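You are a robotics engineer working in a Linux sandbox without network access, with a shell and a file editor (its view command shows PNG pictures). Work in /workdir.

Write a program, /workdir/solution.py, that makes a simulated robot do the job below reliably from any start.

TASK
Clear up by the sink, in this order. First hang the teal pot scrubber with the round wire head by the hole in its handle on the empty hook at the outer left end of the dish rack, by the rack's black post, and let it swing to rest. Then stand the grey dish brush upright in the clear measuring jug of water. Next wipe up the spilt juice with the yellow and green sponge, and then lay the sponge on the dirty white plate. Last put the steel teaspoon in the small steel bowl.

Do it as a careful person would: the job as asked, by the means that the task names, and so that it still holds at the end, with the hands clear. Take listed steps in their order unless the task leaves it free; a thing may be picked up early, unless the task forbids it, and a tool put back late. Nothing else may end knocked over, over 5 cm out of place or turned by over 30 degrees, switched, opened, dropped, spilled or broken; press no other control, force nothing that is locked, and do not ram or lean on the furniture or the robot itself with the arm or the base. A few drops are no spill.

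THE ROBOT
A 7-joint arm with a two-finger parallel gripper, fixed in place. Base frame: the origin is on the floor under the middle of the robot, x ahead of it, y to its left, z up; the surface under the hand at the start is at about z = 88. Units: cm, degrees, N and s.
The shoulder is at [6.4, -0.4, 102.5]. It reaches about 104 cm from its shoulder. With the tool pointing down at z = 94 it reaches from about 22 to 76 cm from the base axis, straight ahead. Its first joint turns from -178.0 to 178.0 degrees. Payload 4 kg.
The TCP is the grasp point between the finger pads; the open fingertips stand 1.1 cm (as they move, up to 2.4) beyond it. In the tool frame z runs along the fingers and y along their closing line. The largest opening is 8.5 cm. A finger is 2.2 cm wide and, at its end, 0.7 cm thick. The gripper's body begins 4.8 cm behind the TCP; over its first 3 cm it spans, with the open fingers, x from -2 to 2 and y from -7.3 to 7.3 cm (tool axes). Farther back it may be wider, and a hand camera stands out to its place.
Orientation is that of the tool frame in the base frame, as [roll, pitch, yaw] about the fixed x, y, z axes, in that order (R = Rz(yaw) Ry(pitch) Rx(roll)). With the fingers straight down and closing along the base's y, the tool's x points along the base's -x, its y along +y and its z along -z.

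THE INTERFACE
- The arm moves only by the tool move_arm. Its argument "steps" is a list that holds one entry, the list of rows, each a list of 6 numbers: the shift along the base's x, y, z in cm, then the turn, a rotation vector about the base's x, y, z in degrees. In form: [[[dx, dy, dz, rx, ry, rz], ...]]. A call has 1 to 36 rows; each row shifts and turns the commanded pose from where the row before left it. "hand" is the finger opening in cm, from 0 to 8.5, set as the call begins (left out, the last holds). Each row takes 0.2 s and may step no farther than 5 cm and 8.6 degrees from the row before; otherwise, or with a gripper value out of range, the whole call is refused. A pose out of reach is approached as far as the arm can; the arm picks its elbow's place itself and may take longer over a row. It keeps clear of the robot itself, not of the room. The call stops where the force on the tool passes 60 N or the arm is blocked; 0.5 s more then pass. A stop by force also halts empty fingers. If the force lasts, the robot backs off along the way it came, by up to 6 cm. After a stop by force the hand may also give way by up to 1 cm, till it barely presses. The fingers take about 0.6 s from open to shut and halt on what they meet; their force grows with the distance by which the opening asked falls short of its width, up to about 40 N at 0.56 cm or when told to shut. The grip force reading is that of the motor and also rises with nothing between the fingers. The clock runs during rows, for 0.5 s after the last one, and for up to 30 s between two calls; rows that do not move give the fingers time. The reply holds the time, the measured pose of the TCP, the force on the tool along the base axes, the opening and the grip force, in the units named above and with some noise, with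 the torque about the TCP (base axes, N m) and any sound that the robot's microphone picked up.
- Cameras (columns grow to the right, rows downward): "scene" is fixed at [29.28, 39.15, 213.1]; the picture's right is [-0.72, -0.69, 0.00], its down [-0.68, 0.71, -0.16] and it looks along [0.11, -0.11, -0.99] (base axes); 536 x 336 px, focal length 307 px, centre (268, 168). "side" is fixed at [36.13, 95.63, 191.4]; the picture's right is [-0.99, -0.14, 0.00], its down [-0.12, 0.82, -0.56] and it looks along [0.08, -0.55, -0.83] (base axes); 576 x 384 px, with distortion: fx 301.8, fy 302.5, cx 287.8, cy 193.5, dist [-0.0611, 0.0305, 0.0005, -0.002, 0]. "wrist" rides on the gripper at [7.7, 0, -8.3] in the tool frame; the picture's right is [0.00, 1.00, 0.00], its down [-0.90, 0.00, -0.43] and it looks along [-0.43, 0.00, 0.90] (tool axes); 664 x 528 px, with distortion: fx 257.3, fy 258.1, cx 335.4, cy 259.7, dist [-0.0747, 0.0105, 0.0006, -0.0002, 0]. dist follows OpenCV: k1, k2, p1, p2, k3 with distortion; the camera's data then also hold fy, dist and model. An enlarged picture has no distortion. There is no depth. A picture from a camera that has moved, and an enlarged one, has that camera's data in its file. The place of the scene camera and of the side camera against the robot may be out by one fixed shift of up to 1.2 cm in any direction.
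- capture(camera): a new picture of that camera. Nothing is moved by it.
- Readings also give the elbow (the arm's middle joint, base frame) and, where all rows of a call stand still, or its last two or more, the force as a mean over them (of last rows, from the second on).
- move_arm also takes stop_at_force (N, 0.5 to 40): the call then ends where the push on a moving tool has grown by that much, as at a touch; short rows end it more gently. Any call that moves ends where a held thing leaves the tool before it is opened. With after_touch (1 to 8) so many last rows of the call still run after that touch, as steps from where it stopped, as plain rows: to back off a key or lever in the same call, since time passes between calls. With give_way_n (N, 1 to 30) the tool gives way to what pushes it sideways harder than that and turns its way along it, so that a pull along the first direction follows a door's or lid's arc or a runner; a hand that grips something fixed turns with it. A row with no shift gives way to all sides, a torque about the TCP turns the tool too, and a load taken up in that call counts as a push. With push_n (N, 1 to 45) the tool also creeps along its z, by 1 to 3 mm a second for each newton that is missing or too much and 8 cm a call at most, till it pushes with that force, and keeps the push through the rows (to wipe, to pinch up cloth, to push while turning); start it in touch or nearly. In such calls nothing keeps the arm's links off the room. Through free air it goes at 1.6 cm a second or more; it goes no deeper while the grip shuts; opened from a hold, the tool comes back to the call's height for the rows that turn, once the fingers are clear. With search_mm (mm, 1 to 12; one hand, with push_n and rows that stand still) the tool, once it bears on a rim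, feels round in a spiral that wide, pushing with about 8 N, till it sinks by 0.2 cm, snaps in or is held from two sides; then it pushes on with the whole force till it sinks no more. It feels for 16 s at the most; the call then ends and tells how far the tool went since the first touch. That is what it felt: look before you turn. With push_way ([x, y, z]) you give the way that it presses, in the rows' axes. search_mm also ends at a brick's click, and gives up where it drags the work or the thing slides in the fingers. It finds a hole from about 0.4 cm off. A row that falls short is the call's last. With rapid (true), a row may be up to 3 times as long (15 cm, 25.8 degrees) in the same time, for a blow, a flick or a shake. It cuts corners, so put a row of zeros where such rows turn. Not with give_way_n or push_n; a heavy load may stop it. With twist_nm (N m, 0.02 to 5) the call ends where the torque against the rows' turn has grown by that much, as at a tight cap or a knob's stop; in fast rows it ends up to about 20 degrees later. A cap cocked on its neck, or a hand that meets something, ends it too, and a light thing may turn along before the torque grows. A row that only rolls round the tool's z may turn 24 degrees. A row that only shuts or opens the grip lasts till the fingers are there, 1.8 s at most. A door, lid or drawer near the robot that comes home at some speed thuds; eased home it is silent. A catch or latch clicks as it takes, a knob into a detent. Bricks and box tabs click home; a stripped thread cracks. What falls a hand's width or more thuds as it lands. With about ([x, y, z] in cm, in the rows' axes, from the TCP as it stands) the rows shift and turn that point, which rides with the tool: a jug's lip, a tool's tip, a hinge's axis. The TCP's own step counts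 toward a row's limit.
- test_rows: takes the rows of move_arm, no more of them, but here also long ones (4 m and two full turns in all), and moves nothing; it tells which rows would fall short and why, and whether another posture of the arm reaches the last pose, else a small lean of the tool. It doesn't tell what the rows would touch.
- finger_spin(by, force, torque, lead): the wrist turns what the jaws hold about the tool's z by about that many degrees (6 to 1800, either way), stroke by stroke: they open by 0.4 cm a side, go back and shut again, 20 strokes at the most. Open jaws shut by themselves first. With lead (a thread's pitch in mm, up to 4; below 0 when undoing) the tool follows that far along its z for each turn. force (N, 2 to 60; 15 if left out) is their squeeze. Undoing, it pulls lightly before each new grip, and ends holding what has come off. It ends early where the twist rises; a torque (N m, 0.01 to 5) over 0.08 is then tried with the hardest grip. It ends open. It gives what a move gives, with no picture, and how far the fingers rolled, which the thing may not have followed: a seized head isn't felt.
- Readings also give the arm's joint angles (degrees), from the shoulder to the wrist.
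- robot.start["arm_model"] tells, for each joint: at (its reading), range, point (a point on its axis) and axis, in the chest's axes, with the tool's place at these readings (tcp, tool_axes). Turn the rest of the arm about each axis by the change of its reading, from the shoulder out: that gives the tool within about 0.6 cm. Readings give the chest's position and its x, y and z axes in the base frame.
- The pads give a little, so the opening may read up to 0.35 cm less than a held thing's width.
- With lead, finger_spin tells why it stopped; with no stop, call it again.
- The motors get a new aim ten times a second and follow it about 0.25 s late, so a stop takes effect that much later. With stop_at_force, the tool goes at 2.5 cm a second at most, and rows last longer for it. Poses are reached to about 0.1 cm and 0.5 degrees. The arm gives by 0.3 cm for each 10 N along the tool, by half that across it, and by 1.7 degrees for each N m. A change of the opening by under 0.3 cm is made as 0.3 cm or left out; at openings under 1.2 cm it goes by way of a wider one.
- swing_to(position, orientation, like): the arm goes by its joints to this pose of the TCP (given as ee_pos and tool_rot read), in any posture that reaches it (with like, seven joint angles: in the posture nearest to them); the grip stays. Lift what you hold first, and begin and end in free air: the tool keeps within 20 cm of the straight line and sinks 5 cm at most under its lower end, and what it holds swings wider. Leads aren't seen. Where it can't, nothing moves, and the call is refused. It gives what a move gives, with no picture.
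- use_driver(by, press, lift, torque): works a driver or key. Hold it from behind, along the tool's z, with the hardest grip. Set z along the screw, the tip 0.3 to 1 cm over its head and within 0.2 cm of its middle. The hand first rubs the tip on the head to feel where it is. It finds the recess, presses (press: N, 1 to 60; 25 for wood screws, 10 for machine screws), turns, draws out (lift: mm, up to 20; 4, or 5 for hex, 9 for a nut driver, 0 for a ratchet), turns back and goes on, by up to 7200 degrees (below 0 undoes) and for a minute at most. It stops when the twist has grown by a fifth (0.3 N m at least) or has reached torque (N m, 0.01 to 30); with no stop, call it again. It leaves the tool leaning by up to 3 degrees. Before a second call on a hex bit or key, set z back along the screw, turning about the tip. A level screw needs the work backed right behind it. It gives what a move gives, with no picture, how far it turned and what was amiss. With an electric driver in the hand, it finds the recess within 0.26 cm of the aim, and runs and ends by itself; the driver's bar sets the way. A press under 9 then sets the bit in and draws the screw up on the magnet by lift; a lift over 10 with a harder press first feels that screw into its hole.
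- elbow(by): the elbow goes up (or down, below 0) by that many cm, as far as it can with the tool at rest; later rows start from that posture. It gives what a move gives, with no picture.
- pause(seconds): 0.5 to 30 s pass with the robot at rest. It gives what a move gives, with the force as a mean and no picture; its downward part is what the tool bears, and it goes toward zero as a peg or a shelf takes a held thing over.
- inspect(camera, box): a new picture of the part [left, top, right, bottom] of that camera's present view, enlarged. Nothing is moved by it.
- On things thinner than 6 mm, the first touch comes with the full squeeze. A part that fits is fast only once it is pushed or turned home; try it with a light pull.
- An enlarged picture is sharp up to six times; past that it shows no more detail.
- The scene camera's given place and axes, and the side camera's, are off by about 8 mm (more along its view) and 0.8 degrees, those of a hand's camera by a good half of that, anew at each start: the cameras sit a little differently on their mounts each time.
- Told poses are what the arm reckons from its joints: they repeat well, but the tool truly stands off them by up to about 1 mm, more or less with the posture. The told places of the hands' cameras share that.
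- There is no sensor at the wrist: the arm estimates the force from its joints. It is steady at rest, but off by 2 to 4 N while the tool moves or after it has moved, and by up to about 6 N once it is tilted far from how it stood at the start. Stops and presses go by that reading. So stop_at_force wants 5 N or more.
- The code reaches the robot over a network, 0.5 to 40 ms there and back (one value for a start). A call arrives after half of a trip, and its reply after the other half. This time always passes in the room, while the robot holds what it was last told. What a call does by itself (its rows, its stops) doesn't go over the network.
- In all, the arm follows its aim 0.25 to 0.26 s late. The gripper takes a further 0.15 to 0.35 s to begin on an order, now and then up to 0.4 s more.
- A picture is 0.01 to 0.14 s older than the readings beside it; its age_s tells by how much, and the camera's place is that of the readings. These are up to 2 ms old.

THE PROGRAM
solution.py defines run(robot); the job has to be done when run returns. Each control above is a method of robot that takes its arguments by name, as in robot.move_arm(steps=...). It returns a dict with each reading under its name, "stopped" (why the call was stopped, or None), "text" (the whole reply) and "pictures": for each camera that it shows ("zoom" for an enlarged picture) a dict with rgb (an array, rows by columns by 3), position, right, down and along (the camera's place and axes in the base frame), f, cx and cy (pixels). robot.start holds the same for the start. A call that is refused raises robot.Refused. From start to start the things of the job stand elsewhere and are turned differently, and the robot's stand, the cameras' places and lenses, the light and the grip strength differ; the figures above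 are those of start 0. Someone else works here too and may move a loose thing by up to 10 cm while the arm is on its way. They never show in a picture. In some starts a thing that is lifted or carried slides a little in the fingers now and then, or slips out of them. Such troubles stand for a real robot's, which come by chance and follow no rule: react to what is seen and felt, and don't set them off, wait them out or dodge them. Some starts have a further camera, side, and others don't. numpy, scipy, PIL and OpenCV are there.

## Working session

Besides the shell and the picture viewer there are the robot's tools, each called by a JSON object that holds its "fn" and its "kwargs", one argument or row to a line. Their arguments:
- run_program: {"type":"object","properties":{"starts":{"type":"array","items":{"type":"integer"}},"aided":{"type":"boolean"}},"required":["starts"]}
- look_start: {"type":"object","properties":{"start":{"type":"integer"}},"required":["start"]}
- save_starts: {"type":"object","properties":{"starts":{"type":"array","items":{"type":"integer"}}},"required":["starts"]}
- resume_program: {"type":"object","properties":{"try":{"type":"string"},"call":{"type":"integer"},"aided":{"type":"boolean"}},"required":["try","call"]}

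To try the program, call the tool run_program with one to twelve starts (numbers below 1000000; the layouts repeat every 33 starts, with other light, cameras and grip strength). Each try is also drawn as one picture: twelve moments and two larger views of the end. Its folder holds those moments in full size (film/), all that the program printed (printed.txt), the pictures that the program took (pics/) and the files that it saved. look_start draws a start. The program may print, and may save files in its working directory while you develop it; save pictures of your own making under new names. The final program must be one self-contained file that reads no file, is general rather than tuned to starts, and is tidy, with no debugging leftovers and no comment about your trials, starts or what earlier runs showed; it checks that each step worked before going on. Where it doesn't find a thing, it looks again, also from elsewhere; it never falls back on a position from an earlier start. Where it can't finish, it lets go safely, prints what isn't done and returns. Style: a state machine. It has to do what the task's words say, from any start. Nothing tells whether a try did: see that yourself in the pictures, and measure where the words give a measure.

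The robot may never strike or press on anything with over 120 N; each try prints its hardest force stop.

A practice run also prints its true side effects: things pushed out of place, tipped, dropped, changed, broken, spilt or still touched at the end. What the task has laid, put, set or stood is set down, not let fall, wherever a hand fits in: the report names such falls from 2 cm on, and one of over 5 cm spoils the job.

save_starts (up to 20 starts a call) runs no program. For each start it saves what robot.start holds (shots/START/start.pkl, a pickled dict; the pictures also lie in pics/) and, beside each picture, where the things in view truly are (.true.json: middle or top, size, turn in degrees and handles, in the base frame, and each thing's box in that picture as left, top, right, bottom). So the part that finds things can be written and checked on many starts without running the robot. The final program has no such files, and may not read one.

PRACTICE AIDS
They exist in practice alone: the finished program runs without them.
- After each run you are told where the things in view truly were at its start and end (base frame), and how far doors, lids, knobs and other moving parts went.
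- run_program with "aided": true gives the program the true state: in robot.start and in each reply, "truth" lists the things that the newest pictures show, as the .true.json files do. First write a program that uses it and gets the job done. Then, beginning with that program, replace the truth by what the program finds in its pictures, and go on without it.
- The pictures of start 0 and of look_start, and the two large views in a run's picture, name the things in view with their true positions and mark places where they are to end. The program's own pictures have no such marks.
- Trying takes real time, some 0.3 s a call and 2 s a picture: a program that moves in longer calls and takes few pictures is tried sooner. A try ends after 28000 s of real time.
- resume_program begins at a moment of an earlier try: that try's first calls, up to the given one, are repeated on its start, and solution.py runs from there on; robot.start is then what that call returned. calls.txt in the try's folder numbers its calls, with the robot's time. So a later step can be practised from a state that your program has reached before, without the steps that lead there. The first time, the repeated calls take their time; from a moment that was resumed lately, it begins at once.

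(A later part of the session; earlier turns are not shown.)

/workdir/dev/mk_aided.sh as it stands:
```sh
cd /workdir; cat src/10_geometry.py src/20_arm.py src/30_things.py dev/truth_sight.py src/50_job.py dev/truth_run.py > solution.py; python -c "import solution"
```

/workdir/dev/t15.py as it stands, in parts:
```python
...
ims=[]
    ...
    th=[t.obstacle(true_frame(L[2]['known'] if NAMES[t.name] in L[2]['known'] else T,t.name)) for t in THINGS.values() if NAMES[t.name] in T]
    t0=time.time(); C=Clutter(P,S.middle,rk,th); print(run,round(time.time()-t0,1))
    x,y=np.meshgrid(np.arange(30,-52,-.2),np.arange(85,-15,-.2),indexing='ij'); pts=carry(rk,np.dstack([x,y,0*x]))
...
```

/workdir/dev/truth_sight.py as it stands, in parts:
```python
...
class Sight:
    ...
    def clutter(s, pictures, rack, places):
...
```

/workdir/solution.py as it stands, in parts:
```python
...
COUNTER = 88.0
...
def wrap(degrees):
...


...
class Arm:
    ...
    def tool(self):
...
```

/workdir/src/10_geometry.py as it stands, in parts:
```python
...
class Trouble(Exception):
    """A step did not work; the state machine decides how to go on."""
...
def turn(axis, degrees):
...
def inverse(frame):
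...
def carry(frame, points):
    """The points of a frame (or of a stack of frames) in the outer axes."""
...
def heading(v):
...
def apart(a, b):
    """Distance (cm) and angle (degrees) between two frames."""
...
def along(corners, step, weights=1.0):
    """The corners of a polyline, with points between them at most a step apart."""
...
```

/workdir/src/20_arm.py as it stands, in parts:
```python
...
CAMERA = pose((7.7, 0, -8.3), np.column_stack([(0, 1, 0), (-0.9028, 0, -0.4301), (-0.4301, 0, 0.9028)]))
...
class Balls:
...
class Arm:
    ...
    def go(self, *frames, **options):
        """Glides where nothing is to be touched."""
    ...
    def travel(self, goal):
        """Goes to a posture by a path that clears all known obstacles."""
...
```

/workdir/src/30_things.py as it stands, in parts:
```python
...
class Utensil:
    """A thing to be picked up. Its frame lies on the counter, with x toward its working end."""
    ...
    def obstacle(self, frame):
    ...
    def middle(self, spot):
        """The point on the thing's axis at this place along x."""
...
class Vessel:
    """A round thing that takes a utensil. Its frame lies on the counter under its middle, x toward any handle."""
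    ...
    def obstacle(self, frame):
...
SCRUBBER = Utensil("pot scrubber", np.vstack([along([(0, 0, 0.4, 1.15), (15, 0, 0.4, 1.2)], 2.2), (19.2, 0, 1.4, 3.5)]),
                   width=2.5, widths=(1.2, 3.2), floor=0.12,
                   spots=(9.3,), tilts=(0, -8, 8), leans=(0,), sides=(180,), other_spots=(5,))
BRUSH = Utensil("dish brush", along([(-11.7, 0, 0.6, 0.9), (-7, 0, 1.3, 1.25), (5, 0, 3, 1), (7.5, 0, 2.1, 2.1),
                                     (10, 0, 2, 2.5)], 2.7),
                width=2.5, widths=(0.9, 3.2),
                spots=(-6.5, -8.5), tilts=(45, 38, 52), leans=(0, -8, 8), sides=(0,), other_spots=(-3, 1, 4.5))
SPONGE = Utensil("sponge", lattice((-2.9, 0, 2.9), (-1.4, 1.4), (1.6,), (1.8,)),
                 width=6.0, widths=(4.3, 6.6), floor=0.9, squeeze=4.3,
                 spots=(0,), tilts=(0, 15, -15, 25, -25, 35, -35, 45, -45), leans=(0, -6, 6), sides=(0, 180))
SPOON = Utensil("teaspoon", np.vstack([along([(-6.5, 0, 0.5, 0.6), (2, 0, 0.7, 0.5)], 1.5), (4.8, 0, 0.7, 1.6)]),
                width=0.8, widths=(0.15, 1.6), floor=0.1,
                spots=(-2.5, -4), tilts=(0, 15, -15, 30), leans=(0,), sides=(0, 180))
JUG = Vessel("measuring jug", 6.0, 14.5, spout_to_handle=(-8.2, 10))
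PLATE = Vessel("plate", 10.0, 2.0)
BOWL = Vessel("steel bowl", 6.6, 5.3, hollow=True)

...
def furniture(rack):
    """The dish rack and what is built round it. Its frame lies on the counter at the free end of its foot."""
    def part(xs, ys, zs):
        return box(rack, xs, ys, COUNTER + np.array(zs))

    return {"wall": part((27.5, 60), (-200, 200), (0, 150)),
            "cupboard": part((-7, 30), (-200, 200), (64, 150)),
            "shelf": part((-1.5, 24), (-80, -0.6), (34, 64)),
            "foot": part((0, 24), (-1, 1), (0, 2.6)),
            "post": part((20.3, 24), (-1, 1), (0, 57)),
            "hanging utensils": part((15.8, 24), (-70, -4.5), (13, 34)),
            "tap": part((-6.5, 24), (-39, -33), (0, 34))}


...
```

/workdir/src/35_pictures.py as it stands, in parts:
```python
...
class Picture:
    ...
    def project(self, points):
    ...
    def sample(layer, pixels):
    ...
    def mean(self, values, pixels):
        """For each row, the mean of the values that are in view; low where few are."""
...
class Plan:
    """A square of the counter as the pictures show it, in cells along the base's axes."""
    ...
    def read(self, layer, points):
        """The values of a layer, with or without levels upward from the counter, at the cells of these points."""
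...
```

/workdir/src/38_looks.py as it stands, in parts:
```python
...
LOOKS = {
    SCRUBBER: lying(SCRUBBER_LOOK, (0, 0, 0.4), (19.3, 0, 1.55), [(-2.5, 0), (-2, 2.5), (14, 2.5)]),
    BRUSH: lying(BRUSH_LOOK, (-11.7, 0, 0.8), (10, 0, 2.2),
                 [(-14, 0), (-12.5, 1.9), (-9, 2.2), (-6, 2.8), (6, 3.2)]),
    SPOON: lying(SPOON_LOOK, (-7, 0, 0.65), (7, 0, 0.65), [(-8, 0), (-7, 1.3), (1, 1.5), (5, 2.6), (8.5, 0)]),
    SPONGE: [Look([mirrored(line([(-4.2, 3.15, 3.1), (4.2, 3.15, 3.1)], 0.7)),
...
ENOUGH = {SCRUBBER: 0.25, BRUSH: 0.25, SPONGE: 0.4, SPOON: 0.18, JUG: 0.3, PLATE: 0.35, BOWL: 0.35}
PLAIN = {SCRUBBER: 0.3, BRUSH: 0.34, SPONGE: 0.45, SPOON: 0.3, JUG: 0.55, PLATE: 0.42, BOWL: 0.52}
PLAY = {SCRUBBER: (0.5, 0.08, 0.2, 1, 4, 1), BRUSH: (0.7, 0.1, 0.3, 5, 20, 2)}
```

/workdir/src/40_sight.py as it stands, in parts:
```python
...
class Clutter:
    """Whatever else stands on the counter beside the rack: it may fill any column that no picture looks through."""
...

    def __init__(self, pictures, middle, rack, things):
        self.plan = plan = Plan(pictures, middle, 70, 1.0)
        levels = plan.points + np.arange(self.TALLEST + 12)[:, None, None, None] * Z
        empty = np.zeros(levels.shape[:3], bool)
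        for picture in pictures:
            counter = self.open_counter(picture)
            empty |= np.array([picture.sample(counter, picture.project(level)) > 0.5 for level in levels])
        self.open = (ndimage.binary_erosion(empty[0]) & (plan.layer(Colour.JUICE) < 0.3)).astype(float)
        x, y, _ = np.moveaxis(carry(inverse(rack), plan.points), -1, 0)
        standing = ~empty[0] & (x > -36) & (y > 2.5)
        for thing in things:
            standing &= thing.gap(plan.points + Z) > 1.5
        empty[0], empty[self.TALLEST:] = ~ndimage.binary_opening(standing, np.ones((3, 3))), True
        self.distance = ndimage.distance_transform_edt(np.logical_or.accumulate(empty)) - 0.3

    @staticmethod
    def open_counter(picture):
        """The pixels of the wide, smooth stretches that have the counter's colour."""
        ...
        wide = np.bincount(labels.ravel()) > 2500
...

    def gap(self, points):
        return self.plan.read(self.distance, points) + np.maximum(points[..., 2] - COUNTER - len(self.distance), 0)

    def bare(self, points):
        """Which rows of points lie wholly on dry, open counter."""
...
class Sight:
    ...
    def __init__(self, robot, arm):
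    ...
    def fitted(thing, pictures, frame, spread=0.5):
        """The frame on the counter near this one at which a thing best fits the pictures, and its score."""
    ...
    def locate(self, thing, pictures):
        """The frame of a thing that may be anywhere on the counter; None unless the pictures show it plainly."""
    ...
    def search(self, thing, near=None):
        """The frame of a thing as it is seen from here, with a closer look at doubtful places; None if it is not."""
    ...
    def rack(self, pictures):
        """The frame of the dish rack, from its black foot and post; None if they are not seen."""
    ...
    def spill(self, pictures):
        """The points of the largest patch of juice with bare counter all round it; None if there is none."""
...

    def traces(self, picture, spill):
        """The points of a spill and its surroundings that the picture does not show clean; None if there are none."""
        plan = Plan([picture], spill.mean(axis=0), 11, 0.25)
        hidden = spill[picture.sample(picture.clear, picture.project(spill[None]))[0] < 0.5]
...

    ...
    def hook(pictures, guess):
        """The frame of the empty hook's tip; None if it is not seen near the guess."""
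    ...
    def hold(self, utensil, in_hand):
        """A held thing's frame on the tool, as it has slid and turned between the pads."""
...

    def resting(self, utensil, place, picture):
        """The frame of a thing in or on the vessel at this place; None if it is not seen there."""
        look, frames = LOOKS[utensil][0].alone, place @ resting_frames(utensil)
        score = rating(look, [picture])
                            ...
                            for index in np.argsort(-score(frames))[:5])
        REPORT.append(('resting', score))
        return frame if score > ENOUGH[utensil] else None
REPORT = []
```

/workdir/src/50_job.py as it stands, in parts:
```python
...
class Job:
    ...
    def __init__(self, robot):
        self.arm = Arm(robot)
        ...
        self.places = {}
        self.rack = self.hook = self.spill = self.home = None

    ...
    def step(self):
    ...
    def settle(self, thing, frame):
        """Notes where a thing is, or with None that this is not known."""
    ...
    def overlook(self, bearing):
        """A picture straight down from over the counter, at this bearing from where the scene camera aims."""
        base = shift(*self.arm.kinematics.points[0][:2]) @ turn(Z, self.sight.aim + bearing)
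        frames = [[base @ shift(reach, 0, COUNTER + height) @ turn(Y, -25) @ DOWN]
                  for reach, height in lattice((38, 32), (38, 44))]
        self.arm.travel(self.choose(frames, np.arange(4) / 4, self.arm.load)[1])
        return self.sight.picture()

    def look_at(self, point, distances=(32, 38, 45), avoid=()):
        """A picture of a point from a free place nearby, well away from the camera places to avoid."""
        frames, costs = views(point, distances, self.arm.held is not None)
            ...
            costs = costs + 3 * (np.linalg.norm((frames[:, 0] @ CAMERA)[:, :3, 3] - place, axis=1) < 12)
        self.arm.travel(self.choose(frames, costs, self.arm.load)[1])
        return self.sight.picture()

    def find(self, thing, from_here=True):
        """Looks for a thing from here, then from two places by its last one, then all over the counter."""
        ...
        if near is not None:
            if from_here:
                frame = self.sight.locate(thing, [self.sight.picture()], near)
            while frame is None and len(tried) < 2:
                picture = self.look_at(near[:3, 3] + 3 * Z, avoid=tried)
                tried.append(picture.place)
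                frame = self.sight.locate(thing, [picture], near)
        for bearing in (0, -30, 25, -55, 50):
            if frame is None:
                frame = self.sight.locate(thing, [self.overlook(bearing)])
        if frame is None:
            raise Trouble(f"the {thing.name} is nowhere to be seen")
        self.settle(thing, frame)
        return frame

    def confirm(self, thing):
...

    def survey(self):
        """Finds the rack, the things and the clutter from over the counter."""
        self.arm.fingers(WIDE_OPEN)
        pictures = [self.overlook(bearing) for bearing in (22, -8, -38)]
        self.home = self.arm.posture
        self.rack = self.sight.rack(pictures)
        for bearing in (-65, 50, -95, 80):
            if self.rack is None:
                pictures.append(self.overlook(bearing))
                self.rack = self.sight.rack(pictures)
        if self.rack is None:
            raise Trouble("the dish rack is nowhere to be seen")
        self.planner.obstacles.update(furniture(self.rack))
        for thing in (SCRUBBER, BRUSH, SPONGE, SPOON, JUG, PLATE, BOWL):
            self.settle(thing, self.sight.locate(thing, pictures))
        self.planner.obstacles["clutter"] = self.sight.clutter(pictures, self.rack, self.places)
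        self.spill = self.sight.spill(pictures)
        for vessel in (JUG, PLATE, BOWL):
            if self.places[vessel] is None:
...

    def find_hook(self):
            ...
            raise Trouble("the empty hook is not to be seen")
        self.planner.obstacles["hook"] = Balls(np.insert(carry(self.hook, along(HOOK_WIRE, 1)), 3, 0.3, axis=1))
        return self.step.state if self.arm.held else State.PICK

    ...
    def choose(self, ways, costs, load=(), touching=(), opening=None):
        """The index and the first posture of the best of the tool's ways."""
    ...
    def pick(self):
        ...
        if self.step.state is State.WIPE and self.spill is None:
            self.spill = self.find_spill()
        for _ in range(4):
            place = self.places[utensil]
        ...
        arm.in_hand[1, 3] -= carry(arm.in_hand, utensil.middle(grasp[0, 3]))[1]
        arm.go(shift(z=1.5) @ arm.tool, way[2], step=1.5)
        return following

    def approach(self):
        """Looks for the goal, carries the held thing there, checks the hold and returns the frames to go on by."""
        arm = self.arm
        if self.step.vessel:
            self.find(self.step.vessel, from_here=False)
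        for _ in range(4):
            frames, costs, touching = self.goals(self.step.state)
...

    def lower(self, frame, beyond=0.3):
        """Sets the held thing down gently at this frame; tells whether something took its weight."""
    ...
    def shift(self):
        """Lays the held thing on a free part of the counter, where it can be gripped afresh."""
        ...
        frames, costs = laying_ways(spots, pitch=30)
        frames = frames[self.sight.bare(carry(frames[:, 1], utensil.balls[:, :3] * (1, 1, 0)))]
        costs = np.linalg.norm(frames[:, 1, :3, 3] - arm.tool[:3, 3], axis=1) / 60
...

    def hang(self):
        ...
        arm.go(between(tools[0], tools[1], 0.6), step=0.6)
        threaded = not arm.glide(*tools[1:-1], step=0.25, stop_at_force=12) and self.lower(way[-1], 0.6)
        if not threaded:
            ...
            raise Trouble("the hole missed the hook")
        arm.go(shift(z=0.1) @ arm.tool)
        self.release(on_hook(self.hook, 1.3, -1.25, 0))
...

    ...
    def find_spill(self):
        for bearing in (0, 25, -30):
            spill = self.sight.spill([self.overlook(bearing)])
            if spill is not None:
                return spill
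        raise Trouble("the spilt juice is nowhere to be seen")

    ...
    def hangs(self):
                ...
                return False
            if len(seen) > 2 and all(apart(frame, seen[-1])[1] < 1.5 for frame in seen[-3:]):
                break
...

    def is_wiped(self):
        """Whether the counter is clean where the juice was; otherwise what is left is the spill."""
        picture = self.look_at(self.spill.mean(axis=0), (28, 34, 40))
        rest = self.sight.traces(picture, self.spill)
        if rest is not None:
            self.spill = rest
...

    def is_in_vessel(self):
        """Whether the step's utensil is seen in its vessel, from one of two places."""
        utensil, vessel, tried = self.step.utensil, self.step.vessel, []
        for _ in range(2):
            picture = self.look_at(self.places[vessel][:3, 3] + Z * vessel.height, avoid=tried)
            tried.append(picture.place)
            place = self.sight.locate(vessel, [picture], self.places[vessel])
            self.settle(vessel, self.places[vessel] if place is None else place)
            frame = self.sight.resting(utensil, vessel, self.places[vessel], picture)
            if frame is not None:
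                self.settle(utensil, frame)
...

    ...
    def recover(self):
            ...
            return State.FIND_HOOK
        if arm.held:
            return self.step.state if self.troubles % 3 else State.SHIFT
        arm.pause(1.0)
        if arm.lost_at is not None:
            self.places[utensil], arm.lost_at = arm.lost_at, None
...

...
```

View /workdir/view/a.png

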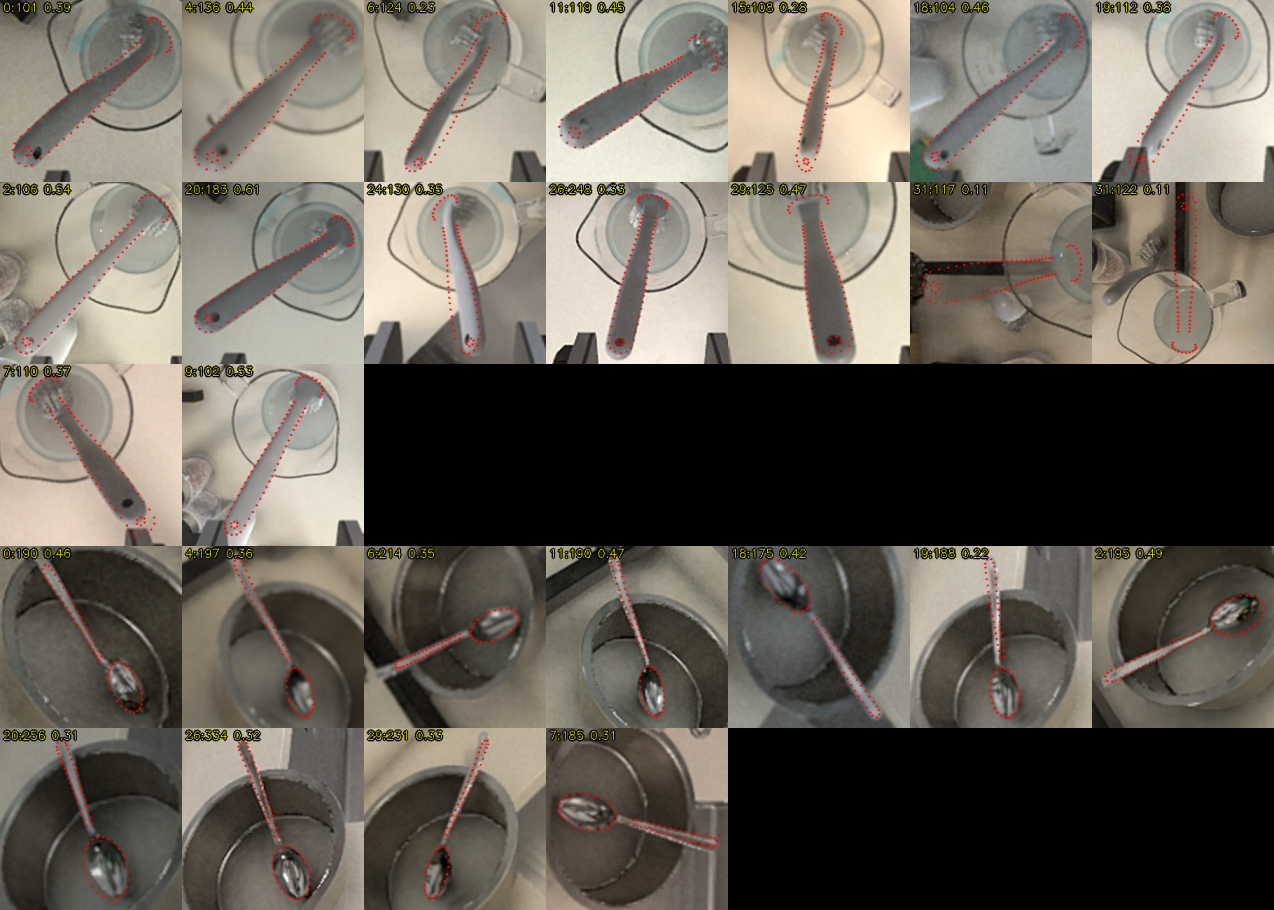

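```bash
cd /workdir/dev; (python t18.py hanging; python t18.py hang) &  python t18.py hstan; wait; cd ../view; python -c "
import cv2,numpy as np
cv2.imwrite('a.png',cv2.resize(np.vstack([cv2.imread(f+'.png') for f in ('hanging','hang')]),None,fx=.85,fy=.85,interpolation=cv2.INTER_AREA))"
```

```text
(no output)
```

View /workdir/view/a.png

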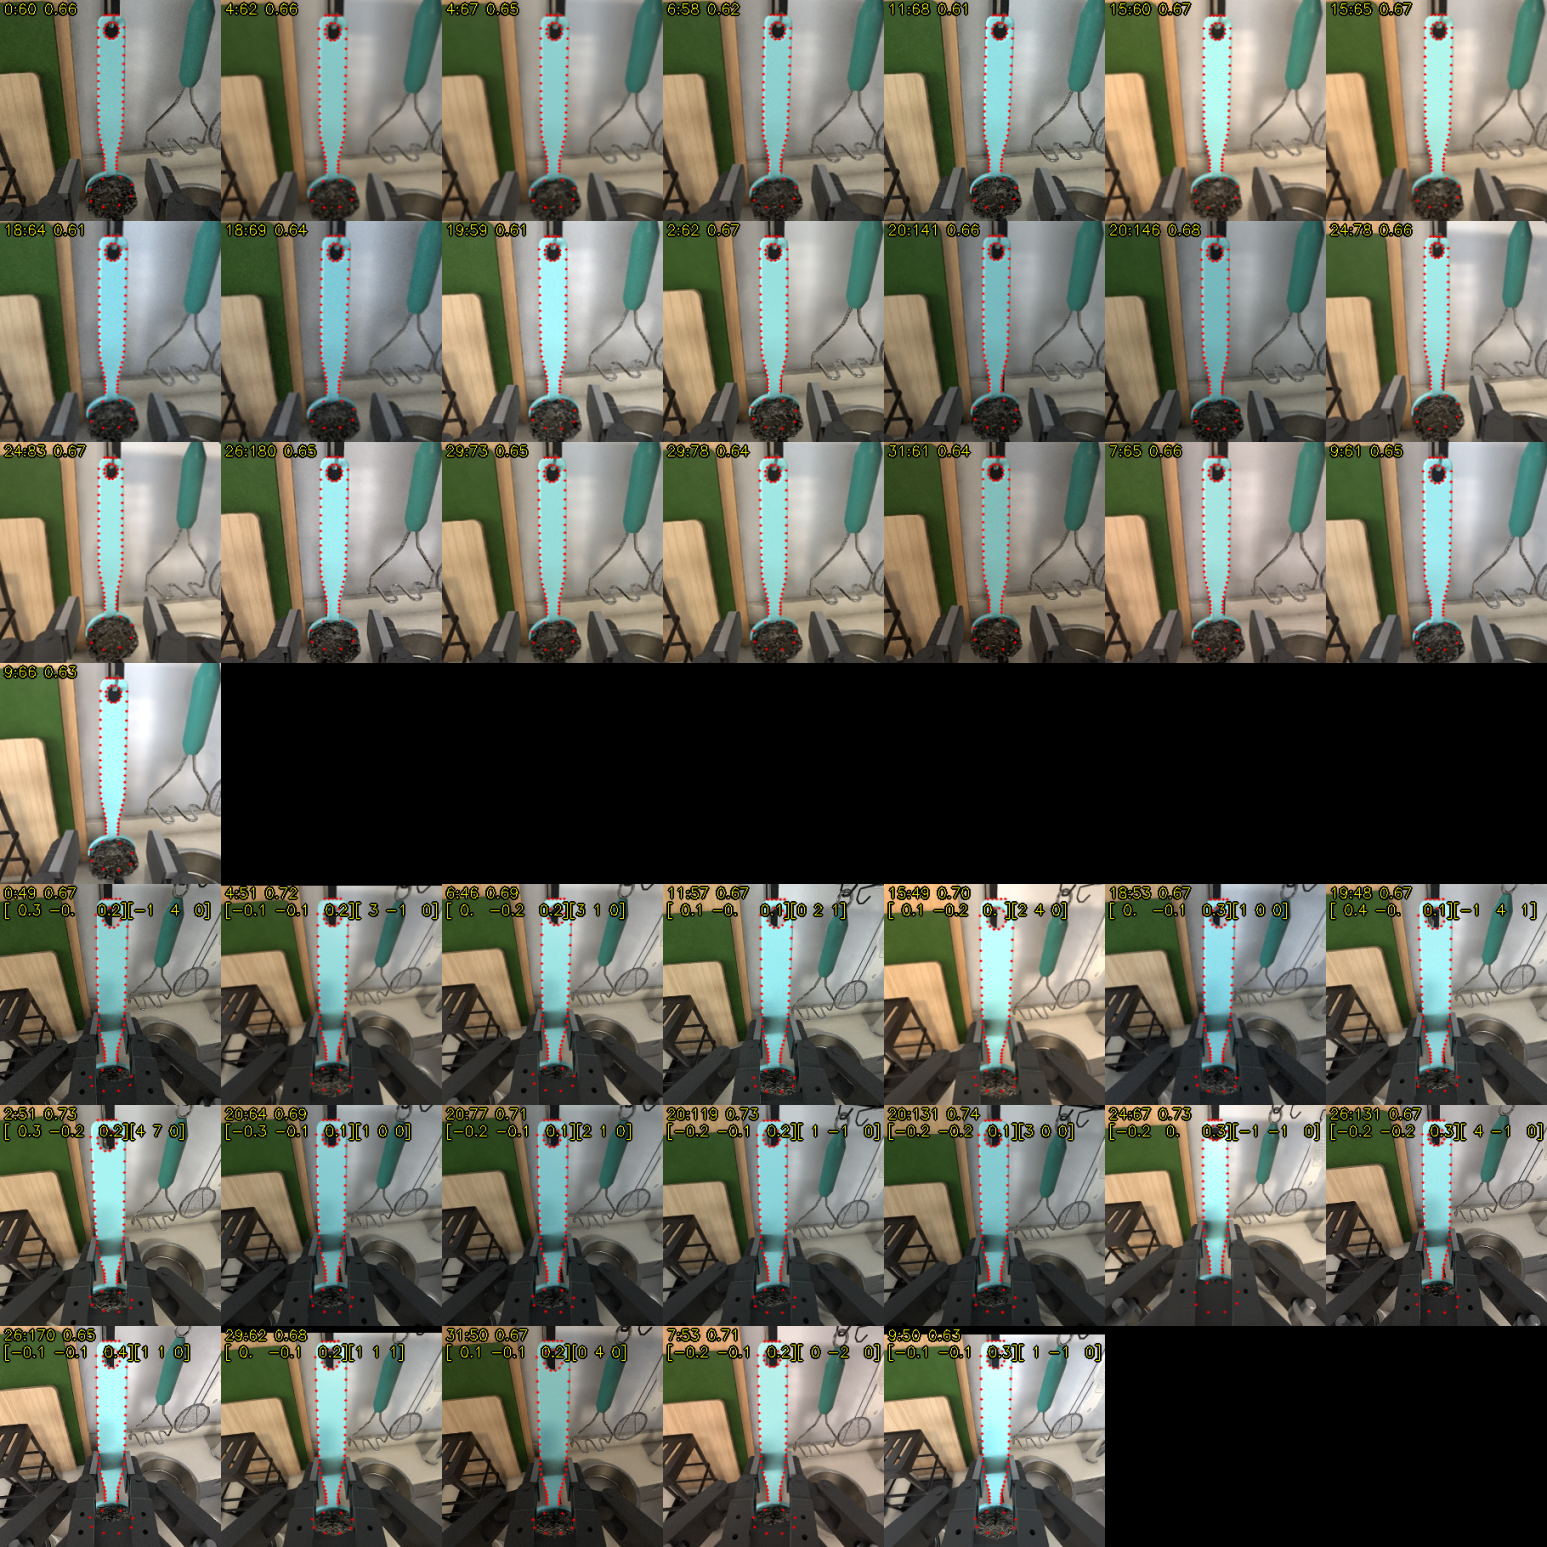

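View /workdir/view/hstan.png

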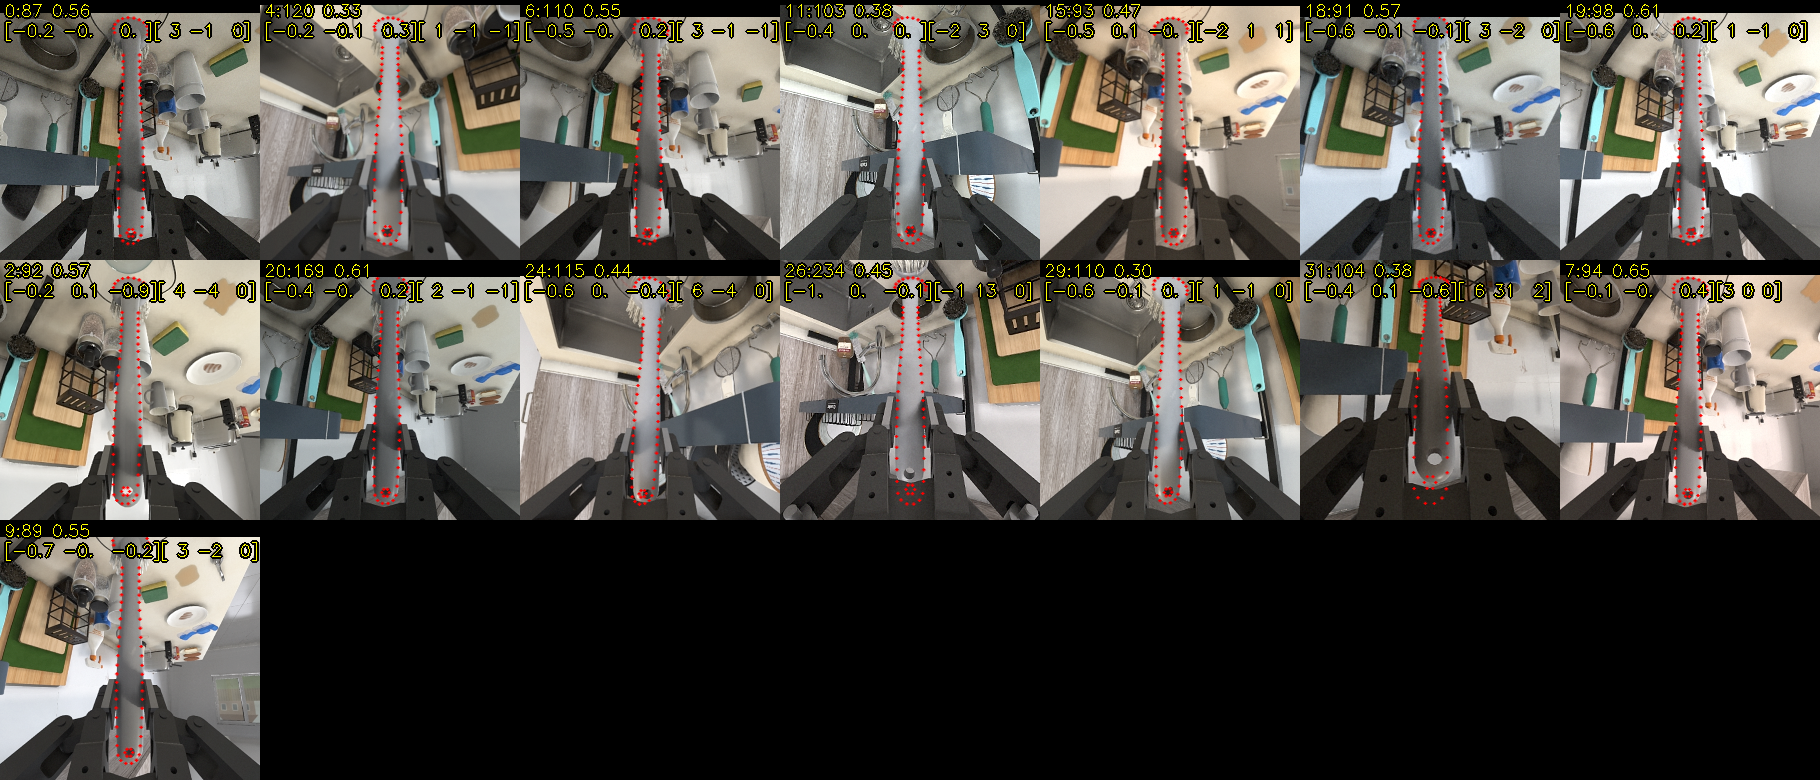

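```bash
cd /workdir; python - <<'EOF'
def sub(p,pairs):
    s=open(p).read()
    for a,b in pairs:
        assert s.count(a)==1,(p,a,s.count(a))
        s=s.replace(a,b)
    open(p,'w').write(s)
s=open('src/40_sight.py').read()
i=s.index("    def __init__(self, pictures, middle, rack, things):"); j=s.index("    @staticmethod\n    def open_counter")
s=s[:i]+'''    def __init__(self, pictures, middle, rack):
        self.plan = Plan(pictures, middle, 70, 1.0)
        levels = self.plan.points + np.arange(self.TALLEST + 12)[:, None, None, None] * Z
        self.empty = np.zeros(levels.shape[:3], bool)
        for picture in pictures:
            counter = self.open_counter(picture)
            self.empty |= np.array([picture.sample(counter, picture.project(level)) > 0.5 for level in levels])
        x, y, _ = np.moveaxis(carry(inverse(rack), self.plan.points), -1, 0)
        self.open = (ndimage.binary_erosion(self.empty[0]) & (x > -43) & (y > -8)).astype(float)
        self.empty[0] |= (x < -36) | (y < 2.5)
        self.empty[self.TALLEST:] = True
        self.distance = None

'''+s[j:]
s=s.replace('''    def gap(self, points):
        return self.plan.read(self.distance, points)''','''    def forget(self, obstacle):
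        """Takes a thing that is known otherwise out of the clutter."""
        self.empty[0] |= obstacle.gap(self.plan.points + Z) < 1.5
        self.distance = None

    def gap(self, points):
        if self.distance is None:
            self.empty[0] = ~ndimage.binary_opening(~self.empty[0], np.ones((3, 3)))
            self.distance = ndimage.distance_transform_edt(np.logical_or.accumulate(self.empty)) - 1.0
        return self.plan.read(self.distance, points)''')
s=s.replace('''        REPORT.append(('resting', score))
        return frame if score > ENOUGH[utensil] else None''','''        REPORT.append(('resting', score))
        return frame if score > AT_REST[utensil] else None''')
open('src/40_sight.py','w').write(s)
sub('src/38_looks.py',[("PLAY = {","AT_REST = {BRUSH: 0.22, SPONGE: 0.4, SPOON: 0.26}\nPLAY = {")])
sub('src/30_things.py',[
('''SPOON = Utensil("teaspoon", np.vstack([along([(-6.5, 0, 0.5, 0.6), (2, 0, 0.7, 0.5)], 1.5), (4.8, 0, 0.7, 1.6)]),
                width=0.8, widths=(0.15, 1.6), floor=0.1,
                spots=(-2.5, -4), tilts''','''SPOON = Utensil("teaspoon", np.vstack([along([(-6.5, 0, 0.15, 0.5), (-3.5, 0, 0.35, 0.5), (1.7, 0, 1.3, 0.4)], 1.5),
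                                       (5, 0, 0.8, 1.7)]),
                width=0.8, widths=(0.15, 1.6), floor=-0.03,
                spots=(-0.7, 0.5, -1.7), tilts'''),
("floor=0.12,","floor=0.03,"),
('BOWL = Vessel("steel bowl", 6.6,','BOWL = Vessel("steel bowl", 7.0,'),
('''            "foot": part((0, 24), (-1, 1), (0, 2.6)),
            "post": part((20.3, 24), (-1, 1), (0, 57)),
''','''            "foot": part((-1, 24), (-1, 1), (0, 3.0)),
            "post": part((20.8, 24), (-1, 1), (0, 57)),
            "boards": part((19, 30), (5, 46), (0, 36)),
'''),
])
sub('src/50_job.py',[
("self.rack = self.hook = self.spill = self.home = None","self.rack = self.hook = self.clutter = self.spill = self.home = None"),
('''        base = shift(*self.arm.kinematics.points[0][:2]) @ turn(Z, self.sight.aim + bearing)
''','''        foot = self.arm.kinematics.points[0]
        base = shift(*foot[:2]) @ turn(Z, heading(self.sight.middle - foot) + bearing)
'''),
('''        """A picture straight down from over the counter, at this bearing from where the scene camera aims."""''',
 '''        """Takes the camera over the counter, at this bearing from where the scene camera aims."""'''),
('''np.arange(4) / 4, self.arm.load)[1])
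        return self.sight.picture()
''','''np.arange(4) / 4, self.arm.load)[1])
'''),
('''        """A picture of a point from a free place nearby, well away from the camera places to avoid."""''',
 '''        """Takes the camera to a free place near a point, well away from the places to avoid, and returns that place."""'''),
('''        self.arm.travel(self.choose(frames, costs, self.arm.load)[1])
        return self.sight.picture()
''','''        self.arm.travel(self.choose(frames, costs, self.arm.load)[1])
        return (self.arm.tool @ CAMERA)[:3, 3]
'''),
('''            if from_here:
                frame = self.sight.locate(thing, [self.sight.picture()], near)
            while frame is None and len(tried) < 2:
                picture = self.look_at(near[:3, 3] + 3 * Z, avoid=tried)
                tried.append(picture.place)
                frame = self.sight.locate(thing, [picture], near)
        for bearing in (0, -30, 25, -55, 50):
            if frame is None:
                frame = self.sight.locate(thing, [self.overlook(bearing)])
        if frame is None:
            raise Trouble(f"the {thing.name} is nowhere to be seen")
        self.settle(thing, frame)
''','''            if from_here:
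                frame = self.sight.search(thing, near)
            while frame is None and len(tried) < 2:
                tried.append(self.look_at(np.r_[carry(near, LOOKS[thing][0].middle)[:2], COUNTER + 3], avoid=tried))
                frame = self.sight.search(thing, near)
        for bearing in (0, -30, 25, -55, 50):
            if frame is None:
                self.overlook(bearing)
                frame = self.sight.search(thing)
        if frame is None:
            raise Trouble(f"the {thing.name} is nowhere to be seen")
        self.settle(thing, frame)
        self.clutter.forget(thing.obstacle(frame))
'''),
('''        pictures = [self.overlook(bearing) for bearing in (22, -8, -38)]
        self.home = self.arm.posture
        self.rack = self.sight.rack(pictures)
        for bearing in (-65, 50, -95, 80):
            if self.rack is None:
                pictures.append(self.overlook(bearing))
                self.rack = self.sight.rack(pictures)
        if self.rack is None:
            raise Trouble("the dish rack is nowhere to be seen")
        self.planner.obstacles.update(furniture(self.rack))
        for thing in (SCRUBBER, BRUSH, SPONGE, SPOON, JUG, PLATE, BOWL):
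            self.settle(thing, self.sight.locate(thing, pictures))
        self.planner.obstacles["clutter"] = self.sight.clutter(pictures, self.rack, self.places)
        self.spill = self.sight.spill(pictures)
''','''        pictures, self.rack = [], None
        for bearing in (22, -8, -38, -65, 50, -95, 80):
            if self.rack is None:
                self.overlook(bearing)
                pictures.append(self.sight.picture())
                self.rack = self.sight.rack(pictures) if len(pictures) > 2 else None
        if self.rack is None:
            raise Trouble("the dish rack is nowhere to be seen")
        self.home, self.clutter = self.arm.posture, Clutter(pictures, self.sight.middle, self.rack)
        self.planner.obstacles.update(furniture(self.rack), clutter=self.clutter)
        for thing in LOOKS:
            self.settle(thing, self.sight.locate(thing, pictures))
            if self.places[thing] is not None:
                self.clutter.forget(thing.obstacle(self.places[thing]))
        self.note_spill(self.sight.spill(pictures))
'''),
('''    def survey(self):''','''    def note_spill(self, points):
        self.spill = points
        if points is not None:
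            self.clutter.forget(Balls(np.insert(points, 3, 1.0, axis=1)))

    def survey(self):'''),
('''        self.planner.obstacles["hook"] =''','''        self.rack = shift(*(self.hook - guess)[:2, 3]) @ self.rack
        self.planner.obstacles.update(furniture(self.rack))
        self.planner.obstacles["hook"] ='''),
("            self.spill = self.find_spill()\n","            self.find_spill()\n"),
('''            spill = self.sight.spill([self.overlook(bearing)])
            if spill is not None:
                return spill
''','''            self.overlook(bearing)
            self.note_spill(self.sight.spill([self.sight.picture()]))
            if self.spill is not None:
                return
'''),
('''way[2], step=1.5)
        return following''','''way[2], step=1.5)
        arm.in_hand = self.sight.hold(utensil, arm.in_hand)
        return following'''),
('''        """Looks for the goal, carries the held thing there, checks the hold and returns the frames to go on by."""
        arm = self.arm
        if self.step.vessel:
            self.find(self.step.vessel, from_here=False)
''','''        """Carries the held thing to its goal, checks the hold and returns the frames to go on by."""
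        arm = self.arm
'''),
("self.sight.bare(","self.clutter.bare("),
("self.lower(way[-1], 0.6)","self.lower(way[-1], 1.4)"),
("arm.go(shift(z=0.1) @ arm.tool)","arm.go(shift(z=0.15) @ arm.tool)"),
('''        picture = self.look_at(self.spill.mean(axis=0), (28, 34, 40))
        rest = self.sight.traces(picture, self.spill)
''','''        self.look_at(self.spill.mean(axis=0), (28, 34, 40))
        rest = self.sight.traces(self.spill)
'''),
('''        """Whether the step's utensil is seen in its vessel, from one of two places."""
        utensil, vessel, tried = self.step.utensil, self.step.vessel, []
        for _ in range(2):
            picture = self.look_at(self.places[vessel][:3, 3] + Z * vessel.height, avoid=tried)
            tried.append(picture.place)
            place = self.sight.locate(vessel, [picture], self.places[vessel])
            self.settle(vessel, self.places[vessel] if place is None else place)
            frame = self.sight.resting(utensil, vessel, self.places[vessel], picture)
''','''        """Whether the step's utensil is seen in its vessel, from one of three places."""
        utensil, place, tried = self.step.utensil, self.places[self.step.vessel], []
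        for _ in range(3):
            tried.append(self.look_at(place[:3, 3] + Z * self.step.vessel.height, avoid=tried))
            frame = self.sight.resting(utensil, self.step.vessel, place)
'''),
('''            if len(seen) > 2 and all(apart(frame, seen[-1])[1] < 1.5 for frame in seen[-3:]):''',
 '''            if len(seen) > 2 and np.ptp(carry(np.array(seen[-3:]), SCRUBBER.middle(19)), axis=0).max() < 0.4:'''),
('''        if arm.held:
            return self.step.state if''','''        if arm.held:
            if self.step.vessel:
                self.find(self.step.vessel, from_here=False)
            return self.step.state if'''),
])
sub('src/40_sight.py',[
('''    def traces(self, picture, spill):
        """The points of a spill and its surroundings that the picture does not show clean; None if there are none."""
''','''    def traces(self, spill):
        """The points of a spill and its surroundings that are not seen to be clean; None if there are none."""
        picture = self.picture()
'''),
('''    def resting(self, utensil, place, picture):
        """The frame of a thing in or on the vessel at this place; None if it is not seen there."""
''','''    def resting(self, utensil, vessel, place):
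        """The frame of a thing in or on the vessel at this place; None if it is not seen there."""
        picture = self.picture()
        place = self.fitted(vessel, [picture], place)[0]
'''),
])
EOF
cat dev/truth_run.py; cat dev/show.py
```

```text
def run(robot):
    import time
    job = Job(robot); job.sight.job = job; seq = []
    for st in State:
        name = st.name.lower()
        if hasattr(job, name):
            def wrap_(f, name=name):
                def g():
                    seq.append('%s@%.0f' % (name, job.arm.reading['clock'])); return f()
                return g
            setattr(job, name, wrap_(getattr(job, name)))
    note = job.arm.note
    def noted(r):
        if r['stopped'] and 'as much as was asked' not in r['stopped']: print('  STOPPED', r['stopped'][:150], r['ee_pos'], r['clock'])
        return note(r)
    job.arm.note = noted
    settle = job.settle
    def settled(thing, frame):
        old = job.places.get(thing) if job.places.get(thing) is not None else last.get(thing)
        if frame is not None:
            if old is not None and 1 < apart(old, frame)[0] and frame[2, 3] == old[2, 3]: print('  moved', thing.name, old[:2, 3].round(1), frame[:2, 3].round(1), job.arm.reading['clock'])
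            last[thing] = frame
        settle(thing, frame)
    last = {}; job.settle = settled
    t = time.process_time()
    try: job.run()
    finally: print(' '.join(seq), 'cpu %.0f' % (time.process_time() - t))
import sys,cv2,numpy as np
# usage: show.py out ncol rot scale files...
out,n,rot,sc=sys.argv[1],int(sys.argv[2]),int(sys.argv[3]),float(sys.argv[4])
ims=[]
for f in sys.argv[5:]:
    im=cv2.imread(f); im=np.ascontiguousarray(np.rot90(im,rot))
    if sc!=1: im=cv2.resize(im,None,fx=sc,fy=sc,interpolation=cv2.INTER_CUBIC if sc>1 else cv2.INTER_AREA)
    p=f.split('/'); cv2.putText(im,(p[1] if len(p)>2 else '')+' '+p[-1][:-4],(5,16),0,0.5,(0,255,255),1); ims.append(im)
H=max(i.shape[0] for i in ims); W=max(i.shape[1] for i in ims)
ims=[cv2.copyMakeBorder(i,0,H-i.shape[0],0,W-i.shape[1],0) for i in ims]
while len(ims)%n: ims.append(ims[0]*0)
cv2.imwrite(out,np.vstack([np.hstack(ims[i:i+n]) for i in range(0,len(ims),n)]))
```

```bash
cd /workdir; cat > dev/trace_run.py <<'EOF'

def run(robot):
    import time, json, sys
    log, known, now = [], {t['name']: t for t in robot.start.get('truth', [])}, {}
    NAMES = {'plate': 'lunch plate'}
    class Spy:
        Refused = robot.Refused; start = robot.start; calls = 0
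        def __getattr__(s, name):
            def call(**k):
                Spy.calls += 1
                r = getattr(robot, name)(**k)
                if name in ('capture', 'inspect'):
                    now.clear(); now.update({t['name']: t for t in r.get('truth', [])}); known.update(now)
                    f = sys._getframe(2); st = []
                    while f: st.append(f.f_code.co_name); f = f.f_back
                    a = job.arm
                    log.append(dict(kind='zoom' if name == 'inspect' else 'wrist', stack=st[:5], step=job.step.words if job.left else '', truth=dict(now), known=dict(known), tool=a.tool.tolist(), opening=a.opening, held=a.held and a.held.name, in_hand=a.in_hand.tolist(), clock=r['clock'] if 'clock' in r else a.reading['clock'], places={k.name: None if v is None else v.tolist() for k, v in job.places.items()}, hook=None if job.hook is None else job.hook.tolist()))
                elif r.get('stopped') and 'as much as was asked' not in r['stopped']: say('STOPPED(%s)' % r['stopped'][:60])
                return r
            return call
    line = []
    def say(t): line.append(t)
    job = Job(Spy())
    def flush():
        if line: print(' '.join(line)); line.clear()
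    for st in State:
        name = st.name.lower()
        if hasattr(job, name):
            def wrap_(f, name=name):
                def g():
                    say('%s@%d' % (name.upper(), Spy.calls))
                    try: return f()
                    except Exception: flush(); raise
                return g
            setattr(job, name, wrap_(getattr(job, name)))
    class Report(list):
        def append(s, x):
            if len(x) == 4:
                if x[2] < 0.3 or x[3][0] > 0.7 or x[1] < 0.5: say('g(%.1f %.2f %.1f)' % (x[1], x[2], x[3][0]))
            elif x[0] == 'resting' or x[1] < 0.4: say('%s%.2f' % (x[0][:4], x[1]))
    globals()['REPORT'] = Report()
    def error(thing, frame):
        t = known.get(NAMES.get(thing.name, thing.name))
        if t is None: return ''
        c = carry(frame, {SCRUBBER: (10.65, 0, 0), JUG: (1.4, 0, 0)}.get(thing, (0, 0, 0)))
        e = np.linalg.norm(c[:2] - t['centre'][:2]); a = wrap(heading(frame[:3, 0]) - t['yaw'] - 90 * (thing is SCRUBBER)) if thing in (SCRUBBER, BRUSH, SPOON, JUG) else 0
        return '%s!%.1f,%.0f' % (thing.name.split()[-1], e, a) if e > 1.0 or abs(a) > 6 else ''
    for name in ('search', 'locate'):
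        def wrap2(f):
            def g(thing, *a):
                frame = f(thing, *a); t = thing.name.split()[-1] + '?' if frame is None else error(thing, frame)
                if t: say(t)
                return frame
            return g
        setattr(job.sight, name, wrap2(getattr(job.sight, name)))
    hold = job.sight.hold
    def held(u, h):
        n = hold(u, h); d, a = apart(inverse(h), inverse(n))
        if d > 0.8 or a > 6: say('slid(%.1f,%.0f)' % (d, a))
        return n
    job.sight.hold = held
    t = time.process_time()
    try: job.run()
    finally:
        say('clock %.0f cpu %.0f' % (job.arm.reading['clock'], time.process_time() - t)); flush(); json.dump(log, open('log2.json', 'w'))
EOF
cat > dev/mk_dev.sh <<'EOF'
cd /workdir; cat src/*.py dev/trace_run.py > solution.py; python -c "import solution"
EOF
sh dev/mk_dev.sh; cd dev; sed -i 's/C=Clutter(P,S.middle,rk,th);/C=Clutter(P,S.middle,rk); [C.forget(t) for t in th]; C.forget(Balls(np.insert(S.spill(P),3,1,axis=1)));/' t15.py; python t15.py >/dev/null
```

```text
(no output)
```

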